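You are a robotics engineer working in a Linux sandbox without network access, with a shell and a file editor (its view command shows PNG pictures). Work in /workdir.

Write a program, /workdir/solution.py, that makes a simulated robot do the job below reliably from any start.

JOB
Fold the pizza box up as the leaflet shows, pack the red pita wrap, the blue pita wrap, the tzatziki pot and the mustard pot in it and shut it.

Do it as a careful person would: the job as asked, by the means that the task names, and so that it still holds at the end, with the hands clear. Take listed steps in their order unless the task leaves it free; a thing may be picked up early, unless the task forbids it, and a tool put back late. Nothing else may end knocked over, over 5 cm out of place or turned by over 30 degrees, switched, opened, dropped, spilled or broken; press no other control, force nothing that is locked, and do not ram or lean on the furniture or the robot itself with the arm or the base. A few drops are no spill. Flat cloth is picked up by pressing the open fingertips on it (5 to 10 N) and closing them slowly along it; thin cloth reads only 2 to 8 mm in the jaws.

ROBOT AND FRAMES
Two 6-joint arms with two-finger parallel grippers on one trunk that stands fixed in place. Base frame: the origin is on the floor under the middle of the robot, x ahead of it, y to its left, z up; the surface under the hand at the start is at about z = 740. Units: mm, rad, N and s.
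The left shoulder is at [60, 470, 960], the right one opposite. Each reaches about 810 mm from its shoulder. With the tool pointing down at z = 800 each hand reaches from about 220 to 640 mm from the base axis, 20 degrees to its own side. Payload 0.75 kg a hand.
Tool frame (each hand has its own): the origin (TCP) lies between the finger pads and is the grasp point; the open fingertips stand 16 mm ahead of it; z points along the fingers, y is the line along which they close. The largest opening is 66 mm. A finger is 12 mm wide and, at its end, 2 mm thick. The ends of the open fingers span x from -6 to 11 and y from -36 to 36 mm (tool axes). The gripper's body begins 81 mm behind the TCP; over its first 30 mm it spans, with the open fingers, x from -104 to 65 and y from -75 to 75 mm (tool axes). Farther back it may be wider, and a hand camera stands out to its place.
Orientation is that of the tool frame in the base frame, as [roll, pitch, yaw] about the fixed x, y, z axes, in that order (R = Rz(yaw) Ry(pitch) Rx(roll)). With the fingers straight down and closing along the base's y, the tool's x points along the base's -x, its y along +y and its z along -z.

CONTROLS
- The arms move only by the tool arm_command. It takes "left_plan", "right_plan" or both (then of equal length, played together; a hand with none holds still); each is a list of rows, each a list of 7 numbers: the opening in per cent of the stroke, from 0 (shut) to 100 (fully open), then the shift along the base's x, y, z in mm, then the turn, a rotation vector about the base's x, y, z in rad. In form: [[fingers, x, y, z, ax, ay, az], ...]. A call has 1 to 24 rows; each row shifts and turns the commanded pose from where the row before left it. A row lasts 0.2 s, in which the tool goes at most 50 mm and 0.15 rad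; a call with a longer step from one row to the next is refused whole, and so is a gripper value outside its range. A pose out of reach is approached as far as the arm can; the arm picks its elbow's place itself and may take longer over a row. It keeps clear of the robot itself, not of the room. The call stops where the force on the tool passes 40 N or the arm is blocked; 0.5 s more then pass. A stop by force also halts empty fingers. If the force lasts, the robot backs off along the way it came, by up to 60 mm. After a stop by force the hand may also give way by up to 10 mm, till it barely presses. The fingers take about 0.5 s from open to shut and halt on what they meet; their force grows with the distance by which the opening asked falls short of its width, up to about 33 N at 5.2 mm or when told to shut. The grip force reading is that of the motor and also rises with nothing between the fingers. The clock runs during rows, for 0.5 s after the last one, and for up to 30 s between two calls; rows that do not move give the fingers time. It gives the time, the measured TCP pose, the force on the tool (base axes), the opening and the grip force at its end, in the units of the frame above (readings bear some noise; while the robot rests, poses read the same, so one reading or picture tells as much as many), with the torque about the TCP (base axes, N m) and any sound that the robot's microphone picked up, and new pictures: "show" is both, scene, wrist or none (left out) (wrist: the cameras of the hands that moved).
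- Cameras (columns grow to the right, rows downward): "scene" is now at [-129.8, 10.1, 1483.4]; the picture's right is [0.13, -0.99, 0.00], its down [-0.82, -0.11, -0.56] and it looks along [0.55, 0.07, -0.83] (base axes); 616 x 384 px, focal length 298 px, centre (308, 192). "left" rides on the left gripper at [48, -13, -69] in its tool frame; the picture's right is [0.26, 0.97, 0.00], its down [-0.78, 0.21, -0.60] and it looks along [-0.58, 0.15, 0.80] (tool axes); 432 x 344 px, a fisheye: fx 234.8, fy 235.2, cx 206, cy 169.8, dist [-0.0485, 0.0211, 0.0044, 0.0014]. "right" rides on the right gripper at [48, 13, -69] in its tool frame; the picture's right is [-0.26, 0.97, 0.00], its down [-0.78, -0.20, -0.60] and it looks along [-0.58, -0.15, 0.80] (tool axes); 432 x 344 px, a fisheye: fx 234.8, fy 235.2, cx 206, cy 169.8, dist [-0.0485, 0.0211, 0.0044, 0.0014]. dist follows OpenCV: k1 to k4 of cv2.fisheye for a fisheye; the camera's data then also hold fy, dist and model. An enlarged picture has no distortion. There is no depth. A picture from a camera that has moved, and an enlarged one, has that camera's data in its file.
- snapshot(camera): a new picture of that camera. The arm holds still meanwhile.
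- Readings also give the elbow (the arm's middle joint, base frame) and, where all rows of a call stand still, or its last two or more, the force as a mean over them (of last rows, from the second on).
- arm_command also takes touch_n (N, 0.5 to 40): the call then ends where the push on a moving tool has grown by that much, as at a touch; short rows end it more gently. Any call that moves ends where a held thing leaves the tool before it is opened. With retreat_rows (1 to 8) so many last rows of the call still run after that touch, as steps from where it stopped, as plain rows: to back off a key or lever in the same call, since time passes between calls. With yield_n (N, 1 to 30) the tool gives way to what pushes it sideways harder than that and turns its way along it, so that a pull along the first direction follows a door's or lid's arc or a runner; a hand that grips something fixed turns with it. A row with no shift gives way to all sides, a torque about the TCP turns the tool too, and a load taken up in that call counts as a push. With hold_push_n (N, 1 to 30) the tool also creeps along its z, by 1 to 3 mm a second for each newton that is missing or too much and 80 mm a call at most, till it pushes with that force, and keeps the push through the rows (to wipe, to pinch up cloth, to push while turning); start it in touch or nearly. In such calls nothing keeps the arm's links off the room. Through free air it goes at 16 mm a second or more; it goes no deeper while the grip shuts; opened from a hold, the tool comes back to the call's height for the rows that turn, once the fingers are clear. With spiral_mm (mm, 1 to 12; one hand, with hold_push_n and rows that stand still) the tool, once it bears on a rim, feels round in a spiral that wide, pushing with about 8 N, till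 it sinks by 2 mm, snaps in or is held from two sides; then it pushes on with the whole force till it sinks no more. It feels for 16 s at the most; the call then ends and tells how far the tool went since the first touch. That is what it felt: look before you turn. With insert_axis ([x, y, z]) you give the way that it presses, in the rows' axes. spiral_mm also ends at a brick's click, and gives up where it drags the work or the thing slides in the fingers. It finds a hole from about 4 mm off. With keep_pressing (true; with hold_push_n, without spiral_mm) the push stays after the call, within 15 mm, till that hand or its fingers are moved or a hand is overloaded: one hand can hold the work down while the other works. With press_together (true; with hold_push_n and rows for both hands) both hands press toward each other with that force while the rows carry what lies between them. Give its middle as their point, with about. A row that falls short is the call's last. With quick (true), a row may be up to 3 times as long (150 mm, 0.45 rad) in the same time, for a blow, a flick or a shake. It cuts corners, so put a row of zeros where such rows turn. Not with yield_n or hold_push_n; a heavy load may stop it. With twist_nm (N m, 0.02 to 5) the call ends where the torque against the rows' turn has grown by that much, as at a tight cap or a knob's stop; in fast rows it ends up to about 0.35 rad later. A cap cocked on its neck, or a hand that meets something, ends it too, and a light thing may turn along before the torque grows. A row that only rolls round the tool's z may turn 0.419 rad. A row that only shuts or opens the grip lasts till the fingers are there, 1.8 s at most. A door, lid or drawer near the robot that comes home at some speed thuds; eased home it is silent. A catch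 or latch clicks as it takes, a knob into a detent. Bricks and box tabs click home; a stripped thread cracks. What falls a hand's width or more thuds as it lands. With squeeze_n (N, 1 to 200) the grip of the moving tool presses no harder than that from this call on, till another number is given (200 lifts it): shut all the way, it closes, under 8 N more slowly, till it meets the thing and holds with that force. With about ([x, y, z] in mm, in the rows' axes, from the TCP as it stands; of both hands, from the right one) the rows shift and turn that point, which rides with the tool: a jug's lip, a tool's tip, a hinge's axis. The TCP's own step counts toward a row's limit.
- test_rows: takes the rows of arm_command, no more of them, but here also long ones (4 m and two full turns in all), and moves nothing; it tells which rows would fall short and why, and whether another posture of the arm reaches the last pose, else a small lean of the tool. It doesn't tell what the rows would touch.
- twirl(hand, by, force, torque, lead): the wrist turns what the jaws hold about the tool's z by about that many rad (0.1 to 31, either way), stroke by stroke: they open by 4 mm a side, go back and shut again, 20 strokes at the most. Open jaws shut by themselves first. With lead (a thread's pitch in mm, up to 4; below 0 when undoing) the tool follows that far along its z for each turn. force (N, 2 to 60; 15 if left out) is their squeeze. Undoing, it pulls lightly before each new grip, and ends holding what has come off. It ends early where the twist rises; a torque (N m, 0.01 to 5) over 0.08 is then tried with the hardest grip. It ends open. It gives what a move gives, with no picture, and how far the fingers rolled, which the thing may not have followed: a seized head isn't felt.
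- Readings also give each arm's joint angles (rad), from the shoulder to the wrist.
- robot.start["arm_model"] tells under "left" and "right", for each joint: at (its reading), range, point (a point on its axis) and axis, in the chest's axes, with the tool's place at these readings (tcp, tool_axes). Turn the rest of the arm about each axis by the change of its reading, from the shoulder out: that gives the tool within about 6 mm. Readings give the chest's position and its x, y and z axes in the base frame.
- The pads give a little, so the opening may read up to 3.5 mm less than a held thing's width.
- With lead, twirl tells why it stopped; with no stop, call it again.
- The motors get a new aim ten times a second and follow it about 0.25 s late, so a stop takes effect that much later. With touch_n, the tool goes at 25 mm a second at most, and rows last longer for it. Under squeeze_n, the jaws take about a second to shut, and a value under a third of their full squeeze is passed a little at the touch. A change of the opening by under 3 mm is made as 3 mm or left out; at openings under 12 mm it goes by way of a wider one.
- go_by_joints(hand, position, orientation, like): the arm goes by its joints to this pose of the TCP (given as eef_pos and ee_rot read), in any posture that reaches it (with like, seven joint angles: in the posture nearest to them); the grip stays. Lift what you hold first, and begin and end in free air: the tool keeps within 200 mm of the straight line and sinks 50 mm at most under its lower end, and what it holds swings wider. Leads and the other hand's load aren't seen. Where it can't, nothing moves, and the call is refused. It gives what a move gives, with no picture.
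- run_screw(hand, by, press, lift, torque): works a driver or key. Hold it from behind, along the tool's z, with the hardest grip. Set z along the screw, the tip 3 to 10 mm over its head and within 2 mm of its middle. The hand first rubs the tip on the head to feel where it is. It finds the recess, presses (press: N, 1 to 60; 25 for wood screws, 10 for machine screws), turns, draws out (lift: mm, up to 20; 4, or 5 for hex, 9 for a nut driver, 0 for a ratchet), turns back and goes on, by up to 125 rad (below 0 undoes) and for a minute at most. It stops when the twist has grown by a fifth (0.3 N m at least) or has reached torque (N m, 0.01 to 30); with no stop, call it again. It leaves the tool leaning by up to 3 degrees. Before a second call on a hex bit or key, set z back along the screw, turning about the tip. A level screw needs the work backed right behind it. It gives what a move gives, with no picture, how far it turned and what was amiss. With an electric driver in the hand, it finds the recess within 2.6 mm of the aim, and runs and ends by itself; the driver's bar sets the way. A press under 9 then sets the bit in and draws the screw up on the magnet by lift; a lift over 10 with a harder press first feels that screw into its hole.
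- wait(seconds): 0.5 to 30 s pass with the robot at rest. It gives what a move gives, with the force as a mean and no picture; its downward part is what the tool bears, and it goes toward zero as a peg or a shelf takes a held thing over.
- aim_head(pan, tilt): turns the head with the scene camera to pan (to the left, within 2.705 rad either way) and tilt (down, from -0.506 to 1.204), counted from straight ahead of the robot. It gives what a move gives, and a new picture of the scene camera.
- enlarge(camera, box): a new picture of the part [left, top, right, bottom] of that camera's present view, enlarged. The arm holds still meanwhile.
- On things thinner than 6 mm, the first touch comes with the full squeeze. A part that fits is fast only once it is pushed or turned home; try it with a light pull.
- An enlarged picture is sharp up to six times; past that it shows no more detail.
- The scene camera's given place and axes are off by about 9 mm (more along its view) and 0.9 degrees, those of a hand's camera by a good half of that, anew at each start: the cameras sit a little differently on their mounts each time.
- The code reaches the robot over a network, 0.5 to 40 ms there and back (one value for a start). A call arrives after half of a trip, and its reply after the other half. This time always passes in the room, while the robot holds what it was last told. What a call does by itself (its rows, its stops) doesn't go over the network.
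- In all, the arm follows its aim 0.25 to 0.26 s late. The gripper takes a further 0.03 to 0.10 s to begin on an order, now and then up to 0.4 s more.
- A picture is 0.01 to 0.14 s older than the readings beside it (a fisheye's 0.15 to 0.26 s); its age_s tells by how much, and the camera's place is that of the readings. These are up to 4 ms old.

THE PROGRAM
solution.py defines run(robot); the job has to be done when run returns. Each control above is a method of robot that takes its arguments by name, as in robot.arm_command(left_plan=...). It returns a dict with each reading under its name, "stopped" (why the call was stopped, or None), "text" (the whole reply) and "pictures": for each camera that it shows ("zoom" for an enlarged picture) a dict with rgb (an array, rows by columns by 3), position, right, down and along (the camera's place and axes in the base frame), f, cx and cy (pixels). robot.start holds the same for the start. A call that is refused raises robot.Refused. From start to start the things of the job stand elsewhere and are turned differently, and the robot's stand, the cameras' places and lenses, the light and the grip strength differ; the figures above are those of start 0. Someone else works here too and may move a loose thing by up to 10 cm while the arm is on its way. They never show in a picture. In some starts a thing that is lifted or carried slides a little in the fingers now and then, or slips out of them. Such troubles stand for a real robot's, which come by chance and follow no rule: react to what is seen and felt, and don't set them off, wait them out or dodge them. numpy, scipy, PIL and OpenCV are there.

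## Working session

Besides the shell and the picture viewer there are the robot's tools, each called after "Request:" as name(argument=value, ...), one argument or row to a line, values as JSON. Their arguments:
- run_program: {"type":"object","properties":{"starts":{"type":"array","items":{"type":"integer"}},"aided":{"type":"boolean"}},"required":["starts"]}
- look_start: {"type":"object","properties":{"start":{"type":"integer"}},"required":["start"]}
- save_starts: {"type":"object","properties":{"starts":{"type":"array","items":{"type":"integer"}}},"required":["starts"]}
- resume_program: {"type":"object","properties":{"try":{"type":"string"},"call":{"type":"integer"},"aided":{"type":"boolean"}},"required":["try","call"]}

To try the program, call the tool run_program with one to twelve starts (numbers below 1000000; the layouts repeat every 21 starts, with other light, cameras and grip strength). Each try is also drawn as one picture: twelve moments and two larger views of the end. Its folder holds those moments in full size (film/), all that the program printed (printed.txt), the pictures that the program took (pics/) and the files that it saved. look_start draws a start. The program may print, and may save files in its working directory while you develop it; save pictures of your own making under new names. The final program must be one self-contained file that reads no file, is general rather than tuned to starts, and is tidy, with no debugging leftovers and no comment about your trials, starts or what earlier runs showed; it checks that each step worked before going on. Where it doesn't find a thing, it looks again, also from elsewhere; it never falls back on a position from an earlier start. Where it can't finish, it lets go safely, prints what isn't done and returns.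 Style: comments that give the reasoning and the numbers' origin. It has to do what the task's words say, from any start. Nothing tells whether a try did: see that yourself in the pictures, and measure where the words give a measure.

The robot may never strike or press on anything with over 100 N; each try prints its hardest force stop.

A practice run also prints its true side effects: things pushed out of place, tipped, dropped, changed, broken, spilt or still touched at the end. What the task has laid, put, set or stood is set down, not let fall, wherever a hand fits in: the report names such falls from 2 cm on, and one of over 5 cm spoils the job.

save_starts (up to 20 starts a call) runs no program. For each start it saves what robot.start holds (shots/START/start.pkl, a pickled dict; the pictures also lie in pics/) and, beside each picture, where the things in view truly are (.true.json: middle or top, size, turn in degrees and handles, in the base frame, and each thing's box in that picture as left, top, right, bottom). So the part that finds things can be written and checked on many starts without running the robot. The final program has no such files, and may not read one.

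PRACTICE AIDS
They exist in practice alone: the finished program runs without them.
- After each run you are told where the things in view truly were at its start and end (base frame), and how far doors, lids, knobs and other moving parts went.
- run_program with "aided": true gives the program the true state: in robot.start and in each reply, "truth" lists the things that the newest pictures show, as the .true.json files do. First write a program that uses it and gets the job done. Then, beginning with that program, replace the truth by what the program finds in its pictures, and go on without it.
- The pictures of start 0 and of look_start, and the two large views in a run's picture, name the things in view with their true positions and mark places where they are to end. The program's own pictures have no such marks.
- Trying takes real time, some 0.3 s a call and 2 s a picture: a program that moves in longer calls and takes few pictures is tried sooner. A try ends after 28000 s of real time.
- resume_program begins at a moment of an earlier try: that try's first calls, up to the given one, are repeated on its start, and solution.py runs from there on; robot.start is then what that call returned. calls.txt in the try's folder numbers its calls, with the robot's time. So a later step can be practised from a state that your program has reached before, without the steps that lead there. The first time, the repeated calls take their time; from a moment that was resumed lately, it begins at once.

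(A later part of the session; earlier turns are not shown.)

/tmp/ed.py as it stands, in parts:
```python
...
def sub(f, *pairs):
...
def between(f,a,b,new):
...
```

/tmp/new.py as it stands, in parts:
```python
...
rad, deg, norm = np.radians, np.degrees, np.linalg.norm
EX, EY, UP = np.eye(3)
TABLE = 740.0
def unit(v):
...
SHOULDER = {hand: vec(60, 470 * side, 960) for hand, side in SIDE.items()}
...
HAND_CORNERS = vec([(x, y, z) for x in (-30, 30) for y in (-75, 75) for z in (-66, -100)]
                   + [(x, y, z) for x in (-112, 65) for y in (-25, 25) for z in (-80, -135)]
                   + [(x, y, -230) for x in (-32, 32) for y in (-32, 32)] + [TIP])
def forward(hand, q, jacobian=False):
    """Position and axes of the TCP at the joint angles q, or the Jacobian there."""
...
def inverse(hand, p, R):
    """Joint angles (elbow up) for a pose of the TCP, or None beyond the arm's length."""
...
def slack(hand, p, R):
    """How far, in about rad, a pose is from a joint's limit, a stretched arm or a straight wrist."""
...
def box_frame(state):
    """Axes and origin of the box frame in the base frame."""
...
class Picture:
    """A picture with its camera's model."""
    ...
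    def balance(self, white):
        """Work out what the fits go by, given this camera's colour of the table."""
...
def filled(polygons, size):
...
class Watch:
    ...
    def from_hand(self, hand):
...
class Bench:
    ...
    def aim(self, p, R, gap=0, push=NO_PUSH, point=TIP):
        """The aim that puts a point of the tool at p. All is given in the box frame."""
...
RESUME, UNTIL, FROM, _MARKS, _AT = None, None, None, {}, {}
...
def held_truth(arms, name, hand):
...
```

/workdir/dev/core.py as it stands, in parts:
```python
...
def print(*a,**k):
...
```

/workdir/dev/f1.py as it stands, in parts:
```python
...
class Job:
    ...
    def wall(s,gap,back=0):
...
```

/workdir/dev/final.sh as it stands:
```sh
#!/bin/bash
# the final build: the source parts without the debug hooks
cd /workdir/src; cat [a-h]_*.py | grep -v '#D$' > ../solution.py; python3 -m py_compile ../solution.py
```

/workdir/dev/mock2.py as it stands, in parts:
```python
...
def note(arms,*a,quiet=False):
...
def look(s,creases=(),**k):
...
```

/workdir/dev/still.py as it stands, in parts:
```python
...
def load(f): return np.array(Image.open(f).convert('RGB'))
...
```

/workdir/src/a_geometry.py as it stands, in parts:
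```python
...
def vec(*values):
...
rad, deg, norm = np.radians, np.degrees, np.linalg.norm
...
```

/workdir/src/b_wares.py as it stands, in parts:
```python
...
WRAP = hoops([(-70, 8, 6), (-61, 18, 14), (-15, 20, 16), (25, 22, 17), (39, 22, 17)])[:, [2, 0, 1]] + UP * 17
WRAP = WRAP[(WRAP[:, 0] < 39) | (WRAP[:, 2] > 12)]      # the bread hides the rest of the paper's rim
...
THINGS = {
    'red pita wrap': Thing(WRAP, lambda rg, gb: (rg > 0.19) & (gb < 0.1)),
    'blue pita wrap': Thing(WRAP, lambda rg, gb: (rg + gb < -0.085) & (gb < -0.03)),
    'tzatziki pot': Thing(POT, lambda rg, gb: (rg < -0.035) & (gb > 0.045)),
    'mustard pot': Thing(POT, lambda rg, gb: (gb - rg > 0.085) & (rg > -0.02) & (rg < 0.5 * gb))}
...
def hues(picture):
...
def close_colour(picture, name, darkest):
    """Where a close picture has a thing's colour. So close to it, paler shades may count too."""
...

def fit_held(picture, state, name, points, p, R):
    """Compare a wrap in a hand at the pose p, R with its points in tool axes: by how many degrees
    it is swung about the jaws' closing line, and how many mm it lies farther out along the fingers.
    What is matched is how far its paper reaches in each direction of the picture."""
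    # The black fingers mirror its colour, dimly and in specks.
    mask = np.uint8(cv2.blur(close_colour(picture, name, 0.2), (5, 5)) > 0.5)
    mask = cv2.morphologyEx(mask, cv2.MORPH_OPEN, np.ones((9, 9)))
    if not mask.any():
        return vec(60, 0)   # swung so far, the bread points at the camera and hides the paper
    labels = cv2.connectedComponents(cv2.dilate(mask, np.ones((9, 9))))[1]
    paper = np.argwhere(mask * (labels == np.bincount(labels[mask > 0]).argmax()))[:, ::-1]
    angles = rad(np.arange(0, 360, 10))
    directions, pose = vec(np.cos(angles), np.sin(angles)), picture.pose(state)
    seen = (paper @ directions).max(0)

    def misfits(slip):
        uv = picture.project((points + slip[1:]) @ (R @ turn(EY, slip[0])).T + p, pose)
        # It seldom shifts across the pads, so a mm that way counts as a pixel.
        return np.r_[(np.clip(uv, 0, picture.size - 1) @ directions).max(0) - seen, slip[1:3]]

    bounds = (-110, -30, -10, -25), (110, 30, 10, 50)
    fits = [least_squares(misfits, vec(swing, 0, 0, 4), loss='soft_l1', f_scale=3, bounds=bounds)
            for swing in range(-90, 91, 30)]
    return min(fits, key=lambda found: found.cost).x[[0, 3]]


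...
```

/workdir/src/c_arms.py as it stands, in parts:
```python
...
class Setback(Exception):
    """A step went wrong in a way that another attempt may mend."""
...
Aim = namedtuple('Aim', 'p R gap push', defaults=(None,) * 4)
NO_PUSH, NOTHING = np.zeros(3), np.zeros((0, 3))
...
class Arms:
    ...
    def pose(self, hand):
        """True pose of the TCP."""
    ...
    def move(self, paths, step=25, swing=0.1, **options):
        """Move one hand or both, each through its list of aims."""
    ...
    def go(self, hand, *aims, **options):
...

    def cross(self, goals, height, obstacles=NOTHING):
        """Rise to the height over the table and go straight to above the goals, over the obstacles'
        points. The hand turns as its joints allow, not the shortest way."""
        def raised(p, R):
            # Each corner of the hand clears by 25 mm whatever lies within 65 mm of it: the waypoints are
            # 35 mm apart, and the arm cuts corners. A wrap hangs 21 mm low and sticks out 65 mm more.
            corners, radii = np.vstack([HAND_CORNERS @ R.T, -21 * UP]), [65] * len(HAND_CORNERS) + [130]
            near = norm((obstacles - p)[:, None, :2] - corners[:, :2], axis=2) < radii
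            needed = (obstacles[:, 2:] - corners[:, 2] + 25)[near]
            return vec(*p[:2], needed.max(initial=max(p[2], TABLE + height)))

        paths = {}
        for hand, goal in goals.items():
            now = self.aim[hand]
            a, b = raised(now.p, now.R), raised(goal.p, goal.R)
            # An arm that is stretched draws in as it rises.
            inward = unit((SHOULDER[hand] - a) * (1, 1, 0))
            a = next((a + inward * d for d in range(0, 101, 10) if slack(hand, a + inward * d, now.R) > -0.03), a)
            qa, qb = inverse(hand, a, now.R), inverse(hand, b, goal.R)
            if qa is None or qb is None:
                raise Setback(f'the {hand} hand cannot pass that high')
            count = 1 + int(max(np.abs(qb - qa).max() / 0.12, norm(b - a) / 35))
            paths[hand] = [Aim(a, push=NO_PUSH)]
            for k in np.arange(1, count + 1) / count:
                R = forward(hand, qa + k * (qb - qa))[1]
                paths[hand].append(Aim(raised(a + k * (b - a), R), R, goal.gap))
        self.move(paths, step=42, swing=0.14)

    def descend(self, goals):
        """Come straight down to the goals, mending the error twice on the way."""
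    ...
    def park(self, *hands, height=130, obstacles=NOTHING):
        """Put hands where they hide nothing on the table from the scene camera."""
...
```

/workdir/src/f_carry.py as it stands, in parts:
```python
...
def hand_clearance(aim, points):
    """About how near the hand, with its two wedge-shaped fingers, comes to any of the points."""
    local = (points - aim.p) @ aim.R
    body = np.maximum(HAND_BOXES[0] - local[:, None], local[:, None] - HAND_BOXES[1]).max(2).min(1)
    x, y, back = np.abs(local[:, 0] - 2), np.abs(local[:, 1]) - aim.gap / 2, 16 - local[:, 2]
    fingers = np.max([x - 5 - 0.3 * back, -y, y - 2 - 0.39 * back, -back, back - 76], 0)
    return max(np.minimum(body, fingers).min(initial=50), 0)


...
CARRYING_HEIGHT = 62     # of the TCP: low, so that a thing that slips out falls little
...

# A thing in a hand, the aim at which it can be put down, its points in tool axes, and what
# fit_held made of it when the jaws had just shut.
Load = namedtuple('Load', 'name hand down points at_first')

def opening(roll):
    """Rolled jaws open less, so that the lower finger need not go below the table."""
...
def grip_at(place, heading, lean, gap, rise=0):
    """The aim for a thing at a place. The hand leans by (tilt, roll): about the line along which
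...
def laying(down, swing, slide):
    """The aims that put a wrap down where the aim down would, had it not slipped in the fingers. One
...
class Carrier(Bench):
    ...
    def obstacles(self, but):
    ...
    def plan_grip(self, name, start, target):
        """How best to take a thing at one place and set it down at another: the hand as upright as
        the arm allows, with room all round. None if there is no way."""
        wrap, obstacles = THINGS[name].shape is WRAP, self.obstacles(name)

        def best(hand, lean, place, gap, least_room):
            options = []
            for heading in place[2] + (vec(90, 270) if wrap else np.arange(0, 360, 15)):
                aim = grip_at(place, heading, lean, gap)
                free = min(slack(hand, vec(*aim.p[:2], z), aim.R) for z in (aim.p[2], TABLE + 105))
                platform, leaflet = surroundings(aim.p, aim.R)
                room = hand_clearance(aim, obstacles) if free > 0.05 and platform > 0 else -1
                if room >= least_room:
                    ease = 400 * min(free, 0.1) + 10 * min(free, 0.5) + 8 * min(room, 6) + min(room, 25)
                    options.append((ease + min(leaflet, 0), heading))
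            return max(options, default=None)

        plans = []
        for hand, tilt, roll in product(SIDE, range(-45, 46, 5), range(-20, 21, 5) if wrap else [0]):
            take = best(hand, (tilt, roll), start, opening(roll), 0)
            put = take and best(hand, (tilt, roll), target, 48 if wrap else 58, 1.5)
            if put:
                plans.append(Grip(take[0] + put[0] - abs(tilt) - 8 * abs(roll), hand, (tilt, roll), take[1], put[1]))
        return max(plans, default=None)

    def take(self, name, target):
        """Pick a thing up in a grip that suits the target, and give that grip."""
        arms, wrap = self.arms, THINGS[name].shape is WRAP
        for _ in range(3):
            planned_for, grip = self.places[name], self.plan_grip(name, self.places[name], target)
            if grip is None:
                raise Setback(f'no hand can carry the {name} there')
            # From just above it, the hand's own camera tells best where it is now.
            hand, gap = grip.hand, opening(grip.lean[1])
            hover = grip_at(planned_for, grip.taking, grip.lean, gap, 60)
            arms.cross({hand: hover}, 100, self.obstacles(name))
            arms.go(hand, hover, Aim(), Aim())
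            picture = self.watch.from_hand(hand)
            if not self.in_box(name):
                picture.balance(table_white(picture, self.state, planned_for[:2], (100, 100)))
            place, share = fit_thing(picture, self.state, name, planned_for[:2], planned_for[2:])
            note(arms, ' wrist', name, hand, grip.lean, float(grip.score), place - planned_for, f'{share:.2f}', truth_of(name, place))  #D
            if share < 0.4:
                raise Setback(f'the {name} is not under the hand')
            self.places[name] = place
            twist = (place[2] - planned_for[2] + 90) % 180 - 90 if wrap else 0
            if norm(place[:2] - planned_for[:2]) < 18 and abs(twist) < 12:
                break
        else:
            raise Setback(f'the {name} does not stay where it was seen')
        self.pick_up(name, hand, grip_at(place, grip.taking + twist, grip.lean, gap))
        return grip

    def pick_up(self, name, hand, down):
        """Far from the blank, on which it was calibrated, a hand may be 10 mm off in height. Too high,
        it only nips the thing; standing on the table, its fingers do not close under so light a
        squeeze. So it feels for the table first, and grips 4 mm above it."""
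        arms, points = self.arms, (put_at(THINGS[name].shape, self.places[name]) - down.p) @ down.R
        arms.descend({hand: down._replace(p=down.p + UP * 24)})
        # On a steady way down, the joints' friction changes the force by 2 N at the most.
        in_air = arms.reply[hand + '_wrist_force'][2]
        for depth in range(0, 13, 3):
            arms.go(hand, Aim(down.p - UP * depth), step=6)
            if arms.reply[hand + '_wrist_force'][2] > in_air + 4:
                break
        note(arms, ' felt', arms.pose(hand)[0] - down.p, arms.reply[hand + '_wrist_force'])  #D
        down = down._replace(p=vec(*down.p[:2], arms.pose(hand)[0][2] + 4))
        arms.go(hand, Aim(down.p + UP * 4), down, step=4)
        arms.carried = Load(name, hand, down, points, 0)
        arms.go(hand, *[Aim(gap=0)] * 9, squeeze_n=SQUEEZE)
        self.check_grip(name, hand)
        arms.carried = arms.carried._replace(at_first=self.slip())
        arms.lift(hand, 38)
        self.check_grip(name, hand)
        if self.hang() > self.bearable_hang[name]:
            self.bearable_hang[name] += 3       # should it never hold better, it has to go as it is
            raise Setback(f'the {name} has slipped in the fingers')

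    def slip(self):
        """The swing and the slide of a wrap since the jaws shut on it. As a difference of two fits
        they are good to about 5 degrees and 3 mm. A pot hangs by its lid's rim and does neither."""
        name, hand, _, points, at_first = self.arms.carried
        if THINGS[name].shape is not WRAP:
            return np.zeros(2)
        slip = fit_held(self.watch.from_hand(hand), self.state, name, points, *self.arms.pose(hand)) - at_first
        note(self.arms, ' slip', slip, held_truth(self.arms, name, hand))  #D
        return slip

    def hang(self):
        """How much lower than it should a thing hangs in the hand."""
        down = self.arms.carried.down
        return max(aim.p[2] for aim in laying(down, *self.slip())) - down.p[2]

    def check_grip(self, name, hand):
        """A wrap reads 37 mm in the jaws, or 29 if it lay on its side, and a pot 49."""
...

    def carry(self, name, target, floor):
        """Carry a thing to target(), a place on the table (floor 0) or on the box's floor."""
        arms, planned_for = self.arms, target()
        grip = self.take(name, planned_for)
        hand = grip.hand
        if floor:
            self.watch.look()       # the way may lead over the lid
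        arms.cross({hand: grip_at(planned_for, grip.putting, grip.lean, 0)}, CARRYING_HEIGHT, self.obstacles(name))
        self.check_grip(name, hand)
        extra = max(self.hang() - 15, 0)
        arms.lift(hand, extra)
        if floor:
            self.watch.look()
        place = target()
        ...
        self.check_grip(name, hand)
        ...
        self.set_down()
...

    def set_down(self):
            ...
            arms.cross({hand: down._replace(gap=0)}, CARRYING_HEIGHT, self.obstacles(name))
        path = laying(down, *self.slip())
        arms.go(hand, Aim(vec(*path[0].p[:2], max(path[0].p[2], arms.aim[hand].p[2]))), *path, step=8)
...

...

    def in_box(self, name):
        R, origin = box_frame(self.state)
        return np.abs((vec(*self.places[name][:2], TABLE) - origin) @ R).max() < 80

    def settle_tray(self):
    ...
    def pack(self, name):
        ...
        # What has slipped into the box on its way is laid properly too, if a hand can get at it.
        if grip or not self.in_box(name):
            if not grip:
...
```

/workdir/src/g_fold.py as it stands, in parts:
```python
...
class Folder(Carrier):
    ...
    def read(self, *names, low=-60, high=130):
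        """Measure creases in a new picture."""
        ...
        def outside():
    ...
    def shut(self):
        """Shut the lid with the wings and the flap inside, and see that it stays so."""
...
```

```bash
cd /workdir; cat > /tmp/e1.py <<'EOF'
exec(open('/workdir/dev/ed.py').read())
between('b_wares.py', 'def fit_held(', '    angles = rad(np.arange(0, 360, 10))', '''def paper_pixels(picture, name):
    """Columns and rows of a wrap's paper in a picture from the hand that holds it."""
    # The black fingers mirror its colour, dimly and in specks.
    mask = np.uint8(cv2.blur(close_colour(picture, name, 0.2), (5, 5)) > 0.5)
    mask = cv2.morphologyEx(mask, cv2.MORPH_OPEN, np.ones((9, 9)))
    labels = cv2.connectedComponents(cv2.dilate(mask, np.ones((9, 9))))[1]
    return np.argwhere(mask * (labels == np.bincount(labels[mask > 0], minlength=1).argmax()))[:, ::-1]


def held_alike(before, after, name):
    """Whether the squares of a held wrap's paper lie on the same pixels in two pictures. Their
    likeness falls below 0.7 with a shift of 8 pixels, which is 2 mm."""
    paper = np.float32(paper_pixels(before, name))
    if not len(paper):
        return False
    inside = filled([cv2.convexHull(paper.copy())[:, 0]], before.size) > 0
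    return np.corrcoef(sum(hues(before))[inside], sum(hues(after))[inside])[0, 1] > 0.7


def fit_held(picture, state, name, points):
    """Compare a wrap in a hand's picture with its points in tool axes: by how many degrees it is
    swung about the jaws' closing line, and how many mm it lies farther out along the fingers.
    What is matched is how far its paper reaches in each direction of the picture."""
    paper, (p, R) = paper_pixels(picture, name), picture.hand_pose(state)
    if not len(paper):
        return vec(60, 0)   # swung so far, the bread points at the camera and hides the paper
''')
EOF
python /tmp/e1.py; cat dev/ed.py; sed -n '/^def paper_pixels/,/^def to_cells/p' src/b_wares.py; grep -n "def filled" -A8 src/*.py; grep -n "def slack" -A14 src/a_geometry.py; grep -n "HAND_CORNERS" src/*.py; grep -n "\.cross(" src/*.py | grep -v np.cross; cat dev/sweep.py; cat dev/mockall.sh
```

```text
import re
def sub(f, *pairs):
    p='/workdir/src/'+f; s=open(p).read()
    for a,b in zip(pairs[::2],pairs[1::2]):
        assert s.count(a)==1, (f, s.count(a), a[:70])
        s=s.replace(a,b)
    open(p,'w').write(s)
def between(f,a,b,new):
    p='/workdir/src/'+f; s=open(p).read(); i=s.index(a); j=s.index(b,i) if b else len(s)
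    open(p,'w').write(s[:i]+new+s[j:])
def paper_pixels(picture, name):
    """Columns and rows of a wrap's paper in a picture from the hand that holds it."""
    # The black fingers mirror its colour, dimly and in specks.
    mask = np.uint8(cv2.blur(close_colour(picture, name, 0.2), (5, 5)) > 0.5)
    mask = cv2.morphologyEx(mask, cv2.MORPH_OPEN, np.ones((9, 9)))
    labels = cv2.connectedComponents(cv2.dilate(mask, np.ones((9, 9))))[1]
    return np.argwhere(mask * (labels == np.bincount(labels[mask > 0], minlength=1).argmax()))[:, ::-1]


def held_alike(before, after, name):
    """Whether the squares of a held wrap's paper lie on the same pixels in two pictures. Their
    likeness falls below 0.7 with a shift of 8 pixels, which is 2 mm."""
    paper = np.float32(paper_pixels(before, name))
    if not len(paper):
        return False
    inside = filled([cv2.convexHull(paper.copy())[:, 0]], before.size) > 0
    return np.corrcoef(sum(hues(before))[inside], sum(hues(after))[inside])[0, 1] > 0.7


def fit_held(picture, state, name, points):
    """Compare a wrap in a hand's picture with its points in tool axes: by how many degrees it is
    swung about the jaws' closing line, and how many mm it lies farther out along the fingers.
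    What is matched is how far its paper reaches in each direction of the picture."""
    paper, (p, R) = paper_pixels(picture, name), picture.hand_pose(state)
    if not len(paper):
        return vec(60, 0)   # swung so far, the bread points at the camera and hides the paper
    angles = rad(np.arange(0, 360, 10))
    directions, pose = vec(np.cos(angles), np.sin(angles)), picture.pose(state)
    seen = (paper @ directions).max(0)

    def misfits(slip):
        uv = picture.project((points + slip[1:]) @ (R @ turn(EY, slip[0])).T + p, pose)
        # It seldom shifts across the pads, so a mm that way counts as a pixel.
        return np.r_[(np.clip(uv, 0, picture.size - 1) @ directions).max(0) - seen, slip[1:3]]

    bounds = (-110, -30, -10, -25), (110, 30, 10, 50)
    fits = [least_squares(misfits, vec(swing, 0, 0, 4), loss='soft_l1', f_scale=3, bounds=bounds)
            for swing in range(-90, 91, 30)]
    return min(fits, key=lambda found: found.cost).x[[0, 3]]


def to_cells(points):
src/b_vision.py:97:def filled(polygons, size):
src/b_vision.py-98-    mask = np.zeros((int(size[1]), int(size[0])), np.uint8)
src/b_vision.py-99-    for polygon in polygons:
src/b_vision.py-100-        cv2.fillPoly(mask, [np.round(np.clip(polygon, -2000, 3000) * 16).astype(np.int32)], 1, shift=4)
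src/b_vision.py-101-    return mask
src/b_vision.py-102-
src/b_vision.py-103-
src/b_vision.py-104-def silhouette(picture, state):
src/b_vision.py-105-    pose = picture.pose(state)
116:def slack(hand, p, R):
117-    """How far, in about rad, a pose is from a joint's limit, a stretched arm or a straight wrist."""
118-    q = inverse(hand, p, R)
119-    if q is None:
120-        return -9.0
121-    stretch = (590 - norm(p - R[:, 2] * HAND - SHOULDER[hand])) / 150
122-    return min(stretch, (q - JOINT_MIN).min(), (JOINT_MAX - q).min(), q[4] - 0.2)
123-
124-
125-def surroundings(p, R):
126-    """By how much the hand keeps off the robot's platform, which reaches to x = 165 and z = 830,
127-    and off the strip along the table's back in which the leaflet stands, leaning backwards."""
128-    x, y, z = (HAND_CORNERS @ R.T + p).T
129-    return (np.maximum(x - 195, z - 880).min(),
130-            np.max([615 + 0.3 * (z - TABLE) - x, y - 200, -480 - y, z - 1030], 0).min())
src/a_geometry.py:79:HAND_CORNERS = vec([(x, y, z) for x in (-30, 30) for y in (-75, 75) for z in (-66, -100)]
src/a_geometry.py:128:    x, y, z = (HAND_CORNERS @ R.T + p).T
src/c_arms.py:152:            corners, radii = np.vstack([HAND_CORNERS @ R.T, -21 * UP]), [65] * len(HAND_CORNERS) + [130]
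src/c_arms.py:187:        self.cross({hand: Aim(vec(330, 470 * SIDE[hand], 950), tool((0, 1))) for hand in hands}, height, obstacles)
src/d_watch.py:47:            self.arms.cross({hand: Aim(vec(x, y * SIDE[hand], TABLE + 220), tool((0, 1)))}, 220)
src/d_watch.py:110:                arms.cross({hand: pose}, 130)
src/e_bench.py:83:        self.arms.cross(first, height)
src/f_carry.py:125:            arms.cross({hand: hover}, 100, self.obstacles(name))
src/f_carry.py:197:        arms.cross({hand: grip_at(planned_for, grip.putting, grip.lean, 0)}, CARRYING_HEIGHT, self.obstacles(name))
src/f_carry.py:217:            arms.cross({hand: down._replace(gap=0)}, CARRYING_HEIGHT, self.obstacles(name))
src/g_fold.py:546:        arms.cross({'left': self.before_flap(160, 104)}, 70)
"""sweep.py file seed : carries from random places over the open lid, on the perfect robot"""
import sys
f, seed = sys.argv[1:3]; sys.argv = ['', '[]']
exec(open('/workdir/dev/mock2.py').read().replace("'/workdir/solution.py'", repr(f)))
rng = np.random.default_rng(int(seed)); W = {'c': 99}
def rows2(s, h, goal, n):
    a = s.aim[h]; J = G['job']
    if sys._getframe(3).f_code.co_name == 'cross' or sys._getframe(4).f_code.co_name == 'cross':
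        pts = np.vstack([v[1] for k, v in faces(J.state, UP).items() if 'lid' in k or 'wing' in k])
        for k in np.linspace(0, 1, 5): W['c'] = min(W['c'], hand_clearance(Aim(a.p + k * (goal.p - a.p), goal.R, 40), pts))
    return _rows(s, h, goal, n)
Arms.rows_to = rows2
res = []
for i in range(45):
    G.update(calls=0, t=0, worst={}, step='x'); J = Folder(R_()); J.state.update(TRAY, x=413., y=80. + rng.uniform(-15, 15), yaw=0.); J.state.update({'back wall': 26, 'lid': -1, 'lid flap': 70, 'near wing': 95, 'far wing': 95})
    J.arms.park(*SIDE, height=200); name = rng.choice(['blue pita wrap', 'mustard pot', 'red pita wrap'])
    free = distances(1 - J.work_space([TRAY_PLACE, LID_PLACE]))
    while True:
        P = vec(rng.uniform(290, 660), rng.uniform(-490, 0), rng.uniform(0, 180))
        if least(free, name, P) >= 12 and (P[0] < 600 or P[1] < -400): break
    J.places[name] = P; G['L'] = {name: dict(centre=P, yaw=0)}; W['c'] = 99; err = ''
    try: J.pack(name)
    except Setback as e: err = str(e)
    res.append(W['c'])
    if err or W['c'] < 15: print(name[:4], P.round(), round(W['c']), err)
print(f, 'min', np.sort(res)[:6].round())
cd /workdir; (python3 dev/mock2.py "range(0,11)" > /tmp/m1 2>&1 & python3 dev/mock2.py "range(11,21)" > /tmp/m2 2>&1; wait); cat /tmp/m1 /tmp/m2 | uniq | sed -e 's/ pita wrap//g; s/ pot//g; s/\(\.[0-9]\)[0-9]\{4,\}/\1/; s/ hands 50//; s/ clear True//; s/ things 50//' | tr -s ' ' | tr '\n' ';' | sed 's/;\([0-9]\)/\n\1/g' | cut -c1-330
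```

```bash
cd /workdir; cat > /tmp/e2.py <<'EOF'
exec(open('/workdir/dev/ed.py').read())
sub('b_wares.py', '''def fit_held(picture, state, name, points):
    """Compare a wrap in a hand's picture with its points in tool axes: by how many degrees it is
    swung about the jaws' closing line, and how many mm it lies farther out along the fingers.
    What is matched is how far its paper reaches in each direction of the picture."""
    paper, (p, R) = paper_pixels(picture, name), picture.hand_pose(state)
''', '''def fit_held(picture, state, name, points, p, R):
    """Compare a wrap in a hand at the pose p, R with its points in tool axes: by how many degrees
    it is swung about the jaws' closing line, and how many mm it lies farther out along the fingers.
    What is matched is how far its paper reaches in each direction of the picture."""
    paper = paper_pixels(picture, name)
''', '''    paper = np.float32(paper_pixels(before, name))
''', '''    paper = np.ascontiguousarray(paper_pixels(before, name), np.float32)
''', 'paper.copy()', 'paper')

between('c_arms.py', '    def cross(self', '        self.move(paths, step=42, swing=0.14)\n\n    def descend', '''    def cross(self, goals, height, obstacles=NOTHING, leeway=0):
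        """Rise to the height over the table and go straight to above the goals, over the obstacles'
        points, and higher by as much of the leeway as the arm allows. The hand turns as its joints
        allow, not the shortest way."""
        def raised(hand, p, R):
            # Each corner of the hand clears by 25 mm whatever lies within 65 mm of it: the waypoints are
            # 35 mm apart, and the arm cuts corners. A wrap hangs 21 mm low and sticks out 65 mm more.
            corners, radii = np.vstack([HAND_CORNERS @ R.T, -21 * UP]), [65] * len(HAND_CORNERS) + [130]
            near = norm((obstacles - p)[:, None, :2] - corners[:, :2], axis=2) < radii
            needed = (obstacles[:, 2:] - corners[:, 2] + 25)[near].max(initial=0)
            lowest = max(needed, p[2], TABLE + height)
            higher = (vec(*p[:2], z) for z in np.arange(needed + leeway, lowest, -4))
            return next((q for q in higher if slack(hand, q, R) > 0.03), vec(*p[:2], lowest))

        paths = {}
        for hand, goal in goals.items():
            now = self.aim[hand]
            a, b = raised(hand, now.p, now.R), raised(hand, goal.p, goal.R)
            # An arm that is stretched draws in as it rises.
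            inward = unit((SHOULDER[hand] - a) * (1, 1, 0))
            a = next((a + inward * d for d in range(0, 101, 10) if slack(hand, a + inward * d, now.R) > -0.03), a)
            qa, qb = inverse(hand, a, now.R), inverse(hand, b, goal.R)
            if qa is None or qb is None:
                raise Setback(f'the {hand} hand cannot pass that high')
            count = 1 + int(max(np.abs(qb - qa).max() / 0.12, norm(b - a) / 35))
            paths[hand] = [Aim(a, push=NO_PUSH)]
            for k in np.arange(1, count + 1) / count:
                R = forward(hand, qa + k * (qb - qa))[1]
                paths[hand].append(Aim(raised(hand, a + k * (b - a), R), R, goal.gap))
''')

sub('f_carry.py', '''    """About how near the hand, with its two wedge-shaped fingers, comes to any of the points."""
''', '''    """About how near the hand comes to any of the points; below 0 where one is in its way. The
    fingers are wedges, and what lies between them is in their way too."""
''', 'y, y - 2 - 0.39 * back, -back, back - 76], 0)', 'y - 2 - 0.39 * back, -back, back - 76], 0)',
'0.3 * back, -y - 2', '0.3 * back, y - 2',
'    return max(np.minimum(body, fingers).min(initial=50), 0)', '    return np.minimum(body, fingers).min(initial=50)',
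'''# A thing in a hand, the aim at which it can be put down, its points in tool axes, and what
# fit_held made of it when the jaws had just shut.
Load = namedtuple('Load', 'name hand down points at_first')''',
'''# A thing in a hand, the aim at which it can be put down, its points in tool axes, and the hand's
# picture and pose when the jaws had just shut.
Load = namedtuple('Load', 'name hand down points picture pose')''',
'''                room = hand_clearance(aim, obstacles) if free > 0.05 and platform > 0 else -1
                if room >= least_room:
                    ease = 400 * min(free, 0.1) + 10 * min(free, 0.5) + 8 * min(room, 6) + min(room, 25)
''', '''                room = hand_clearance(aim, obstacles) if free > 0.05 and platform > 0 else -np.inf
                if room > least_room:
                    ease = 400 * min(free, 0.1) + 10 * min(free, 0.5) + 8 * np.clip(room, 0, 6) + np.clip(room, 0, 25)
''',
'''            take = best(hand, (tilt, roll), start, opening(roll), 0)
''', '''            # A finger's back may ease a wall aside by 10 mm; with more, its tip would land on the wall.
            take = best(hand, (tilt, roll), start, opening(roll), -10 if self.in_box(start) else -np.inf)
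''',
'            if not self.in_box(name):\n                picture', '            if not self.in_box(planned_for):\n                picture',
'''        arms.carried = Load(name, hand, down, points, 0)
''', '''        arms.carried = Load(name, hand, down, points, None, None)
''',
'''        arms.carried = arms.carried._replace(at_first=self.slip())
''', '''        if THINGS[name].shape is WRAP:
            arms.carried = arms.carried._replace(picture=self.watch.from_hand(hand), pose=arms.pose(hand))
''',
'self.bearable_hang[name] += 3       #', 'self.bearable_hang[name] *= 1.7     #',
'''    def in_box(self, name):
        R, origin = box_frame(self.state)
        return np.abs((vec(*self.places[name][:2], TABLE) - origin) @ R).max() < 80
''', '''    def in_box(self, place):
        """A thing's middle is 78 mm off the box's if it touches a wall inside, and 123 mm outside."""
        R, origin = box_frame(self.state)
        return np.abs((vec(*place[:2], TABLE) - origin) @ R).max() < 92
''',
'        if grip or not self.in_box(name):', '        if grip or not self.in_box(self.places[name]):',
'        if not self.in_box(name):\n            raise', '        if not self.in_box(self.places[name]):\n            raise')

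between('f_carry.py', "        name, hand, _, points, at_first = self.arms.carried", "    def hang(self)", '''        name, hand, _, points, before, pose = self.arms.carried
        now = before and self.watch.from_hand(hand)
        # The fits take a background of the paper's colour for paper, so they are asked only if it has moved.
        if not before or held_alike(before, now, name):
            return np.zeros(2)
        slip = fit_held(now, self.state, name, points, *self.arms.pose(hand))
        note(self.arms, ' slip', slip - fit_held(before, self.state, name, points, *pose), held_truth(self.arms, name, hand))  #D
        return slip - fit_held(before, self.state, name, points, *pose)

''')
between('f_carry.py', "    def carry(self, name, target, floor)", "        path = laying(down, *self.slip())", '''    def bring(self, down):
        """Take the load to above an aim. A wrap may swing upright on its way; 38 mm more let it pass even so."""
        name, hand, *_ = self.arms.carried
        leeway = 38 if THINGS[name].shape is WRAP else 0
        self.arms.cross({hand: down._replace(gap=0)}, CARRYING_HEIGHT, self.obstacles(name), leeway)

    def carry(self, name, target, floor):
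        """Carry a thing to target(), a place on the table (floor 0) or on the box's floor."""
        arms, planned_for = self.arms, target()
        grip = self.take(name, planned_for)
        hand = grip.hand

        def look_and_aim():
            if floor:
                self.watch.look()
            place = target()
            return grip_at(place, grip.putting + place[2] - planned_for[2], grip.lean, 0, floor)

        down = look_and_aim()
        for _ in range(4):
            self.bring(down)
            self.check_grip(name, hand)
            brought_to, down = down, look_and_aim()
            if norm(down.p - brought_to.p) < 12:
                break
        else:
            raise Setback('the box does not stay where it was seen')
        extra = max(self.hang() - 15, 0)
        arms.go(hand, down._replace(p=vec(*down.p[:2], arms.aim[hand].p[2])))
        arms.descend({hand: down._replace(p=down.p + UP * (30 + extra))})
        self.check_grip(name, hand)
        arms.carried = arms.carried._replace(down=down)
        self.set_down()
        self.places[name] = target()
        arms.park(hand, height=85, obstacles=self.obstacles(None))

    def set_down(self):
        """Put what a hand holds down where it was last safe to, and open the jaws just clear of it."""
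        (_, hand, down, *_), arms = self.arms.carried, self.arms
        if norm((down.p - arms.aim[hand].p)[:2]) > 20:
            self.bring(down)
''')
EOF
python /tmp/e2.py; grep -n "in_box\|at_first\|fingers = " src/*.py dev/mock2.py | cut -c1-170; grep -n "slip\|fit_held\|from_hand" dev/mock2.py | cut -c1-200
```

```text
src/f_carry.py:16:    fingers = np.max([x - 5 - 0.3 * back, y - 2 - 0.39 * back, -back, back - 76], 0)
src/f_carry.py:111:            take = best(hand, (tilt, roll), start, opening(roll), -10 if self.in_box(start) else -np.inf)
src/f_carry.py:130:            if not self.in_box(planned_for):
src/f_carry.py:295:    def spot_in_box(self, name):
src/f_carry.py:300:    def in_box(self, place):
src/f_carry.py:315:        spot = self.spot_in_box(name)
src/f_carry.py:318:        if grip or not self.in_box(self.places[name]):
src/f_carry.py:326:            self.carry(name, lambda: self.spot_in_box(name), CARD)
src/f_carry.py:329:        if not self.in_box(self.places[name]):
35:Watch.look=look; Watch.turn_head=lambda *a:None; Watch.table=lambda *a:None; Watch.from_hand=lambda *a:types.SimpleNamespace(balance=lambda w:0)
39:Carrier.find=find; spot_thing=lambda *a:None; fit_thing=lambda p,s,n,near,yaws:(vec(*near,yaws[0]),1); table_white=lambda *a:0; fit_held=lambda *a: np.zeros(2)
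```

```bash
cd /workdir; cat > /tmp/e3.py <<'EOF'
exec(open('/workdir/dev/ed.py').read())
between('f_carry.py', "        now = before and self.watch", "    def hang(self)", '''        if before is None:
            return np.zeros(2)
        now = self.watch.from_hand(hand)
        # The fits may take a blue floor behind it for its paper, so they are asked only if it has moved.
        if held_alike(before, now, name):
            return np.zeros(2)
        at_first = fit_held(before, self.state, name, points, *pose)
        note(self.arms, ' slip', fit_held(now, self.state, name, points, *self.arms.pose(hand)) - at_first, held_truth(self.arms, name, hand))  #D
        return fit_held(now, self.state, name, points, *self.arms.pose(hand)) - at_first

''')
EOF
python /tmp/e3.py; sed -i 's/fit_held=lambda \*a: np.zeros(2)/fit_held=lambda *a: np.zeros(2); held_alike=lambda *a: True/' dev/mock2.py
bash dev/mk.sh; cat > /tmp/t1.py <<'EOF'
import glob, json, numpy as np
from PIL import Image
exec(open('/workdir/solution.py').read())
def pic(r, s, n):
    f = glob.glob(f'/workdir/runs/{r:03d}_start{s}/pics/{n}_*.png')[0]
    d = json.load(open(f[:-4] + '.json')); d['rgb'] = np.array(Image.open(f).convert('RGB'))
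    return Picture('scene', d).balance(np.array([150., 140, 130]) if s == 134 else np.array([170., 170, 170]))
for s, a, b, name in [(134, 771, 773, 'blue'), (134, 794, 796, 'blue'), (134, 886, 888, 'blue'), (134, 718, 720, 'red'), (130, 809, 811, 'blue'), (130, 832, 834, 'blue'), (130, 854, 859, 'blue'), (128, 639, 641, 'red'), (128, 664, 667, 'red')]:
    print(s, a, b, held_alike(pic(96, s, a), pic(96, s, b), name + ' pita wrap'), len(paper_pixels(pic(96, s, a), name + ' pita wrap')))
print(paper_pixels(pic(96, 128, 639), 'blue pita wrap').shape, held_alike(pic(96, 128, 639), pic(96, 128, 641), 'blue pita wrap'))
EOF
python /tmp/t1.py; cp solution.py /tmp/new.py; (timeout 400 python dev/sweep.py /tmp/new.py 1 | grep -v wrist > /tmp/sw.txt &) ; time bash dev/mockall.sh; cat /tmp/sw.txt
```

```text
134 771 773 True 23507
134 794 796 True 24128
134 886 888 True 23884
134 718 720 True 20061
130 809 811 True 15817
130 832 834 True 17883
130 854 859 False 16921
128 639 641 False 14404
128 664 667 False 15513
(0, 2) False
0; wrist red left (10, -15) 93.0; lift the near side: slack 0.33 clear False; shut the lid: slack 0.22 hands 3 things 15
1; wrist red left (-25, -15) 49.5; make room: slack 0.09 clear False things 99; lift the near side: slack 0.36 clear False; shut the lid: slack 0.22 hands 3 things 15
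2; wrist red left (0, -20) 67.4; lift the near side: slack 0.33 clear False; shut the lid: slack 0.22 hands 3 things 15
3; lift the near side: slack 0.33 clear False; shut the lid: slack 0.22 hands 3 things 15
4; lift the near side: slack 0.33 clear False; shut the lid: slack 0.22 hands 3 things 15
5; lift the near side: slack 0.33 clear False; shut the lid: slack 0.22 hands 3 things 15
6; lift the near side: slack 0.33 clear False; shut the lid: slack 0.22 hands 3 things 15
7; lift the near side: slack 0.33 clear False; shut the lid: slack 0.22 hands 3 things 15
8; wrist blue right (20, 0) 146.3; lift the near side: slack 0.33 clear False; pack the blue: slack 0.11 things 1; shut the lid: slack 0.22 hands 3 things 15
9; lift the near side: slack 0.33 clear False; shut the lid: slack 0.22 hands 3 things 15
10; wrist tzatziki left (45, 0) 178.0; lift the near side: slack 0.33 clear False; pack the tzatziki: slack 0.10 clear False things 21; shut the lid: slack 0.22 hands 3 things 15
11; lift the near side: slack 0.34 clear False; pack the mustard: slack 0.10 clear False things 19; shut the lid: slack 0.22 hands 3 things 15
12; wrist red left (10, 5) 159.8; lift the near side: slack 0.33 clear False; shut the lid: slack 0.22 hands 3 things 15
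13; lift the near side: slack 0.33 clear False; shut the lid: slack 0.22 hands 3 things 15
14; lift the near side: slack 0.33 clear False; shut the lid: slack 0.22 hands 3 things 15
15; lift the near side: slack 0.33 clear False; shut the lid: slack 0.22 hands 3 things 15
16; lift the near side: slack 0.33 clear False; shut the lid: slack 0.22 hands 3 things 15
17; lift the near side: slack 0.33 clear False; shut the lid: slack 0.22 hands 3 things 15
18; lift the near side: slack 0.33 clear False; shut the lid: slack 0.22 hands 3 things 15
19; wrist blue right (-30, -20) -84.9; lift the near side: slack 0.33 clear False; pack the blue: slack 0.05 clear False things 10; shut the lid: slack 0.22 hands 3 things 15
20; lift the near side: slack 0.33 clear False; shut the lid: slack 0.22 hands 3 things 15;
/tmp/new.py min [21. 23. 25. 25. 25. 25.]
real	3m34.047s
user	5m58.073s
sys	0m0.165s
```

```bash
cd /workdir; bash dev/final.sh; cp solution.py dev/final_097.py; awk 'length>120' solution.py | wc -l; wc -l solution.py; grep -c "#D\|note(\|RESUME" solution.py; python -c "import solution"; python -m pyflakes solution.py 2>/dev/null | head
```

```text
0
2066 solution.py
0
```

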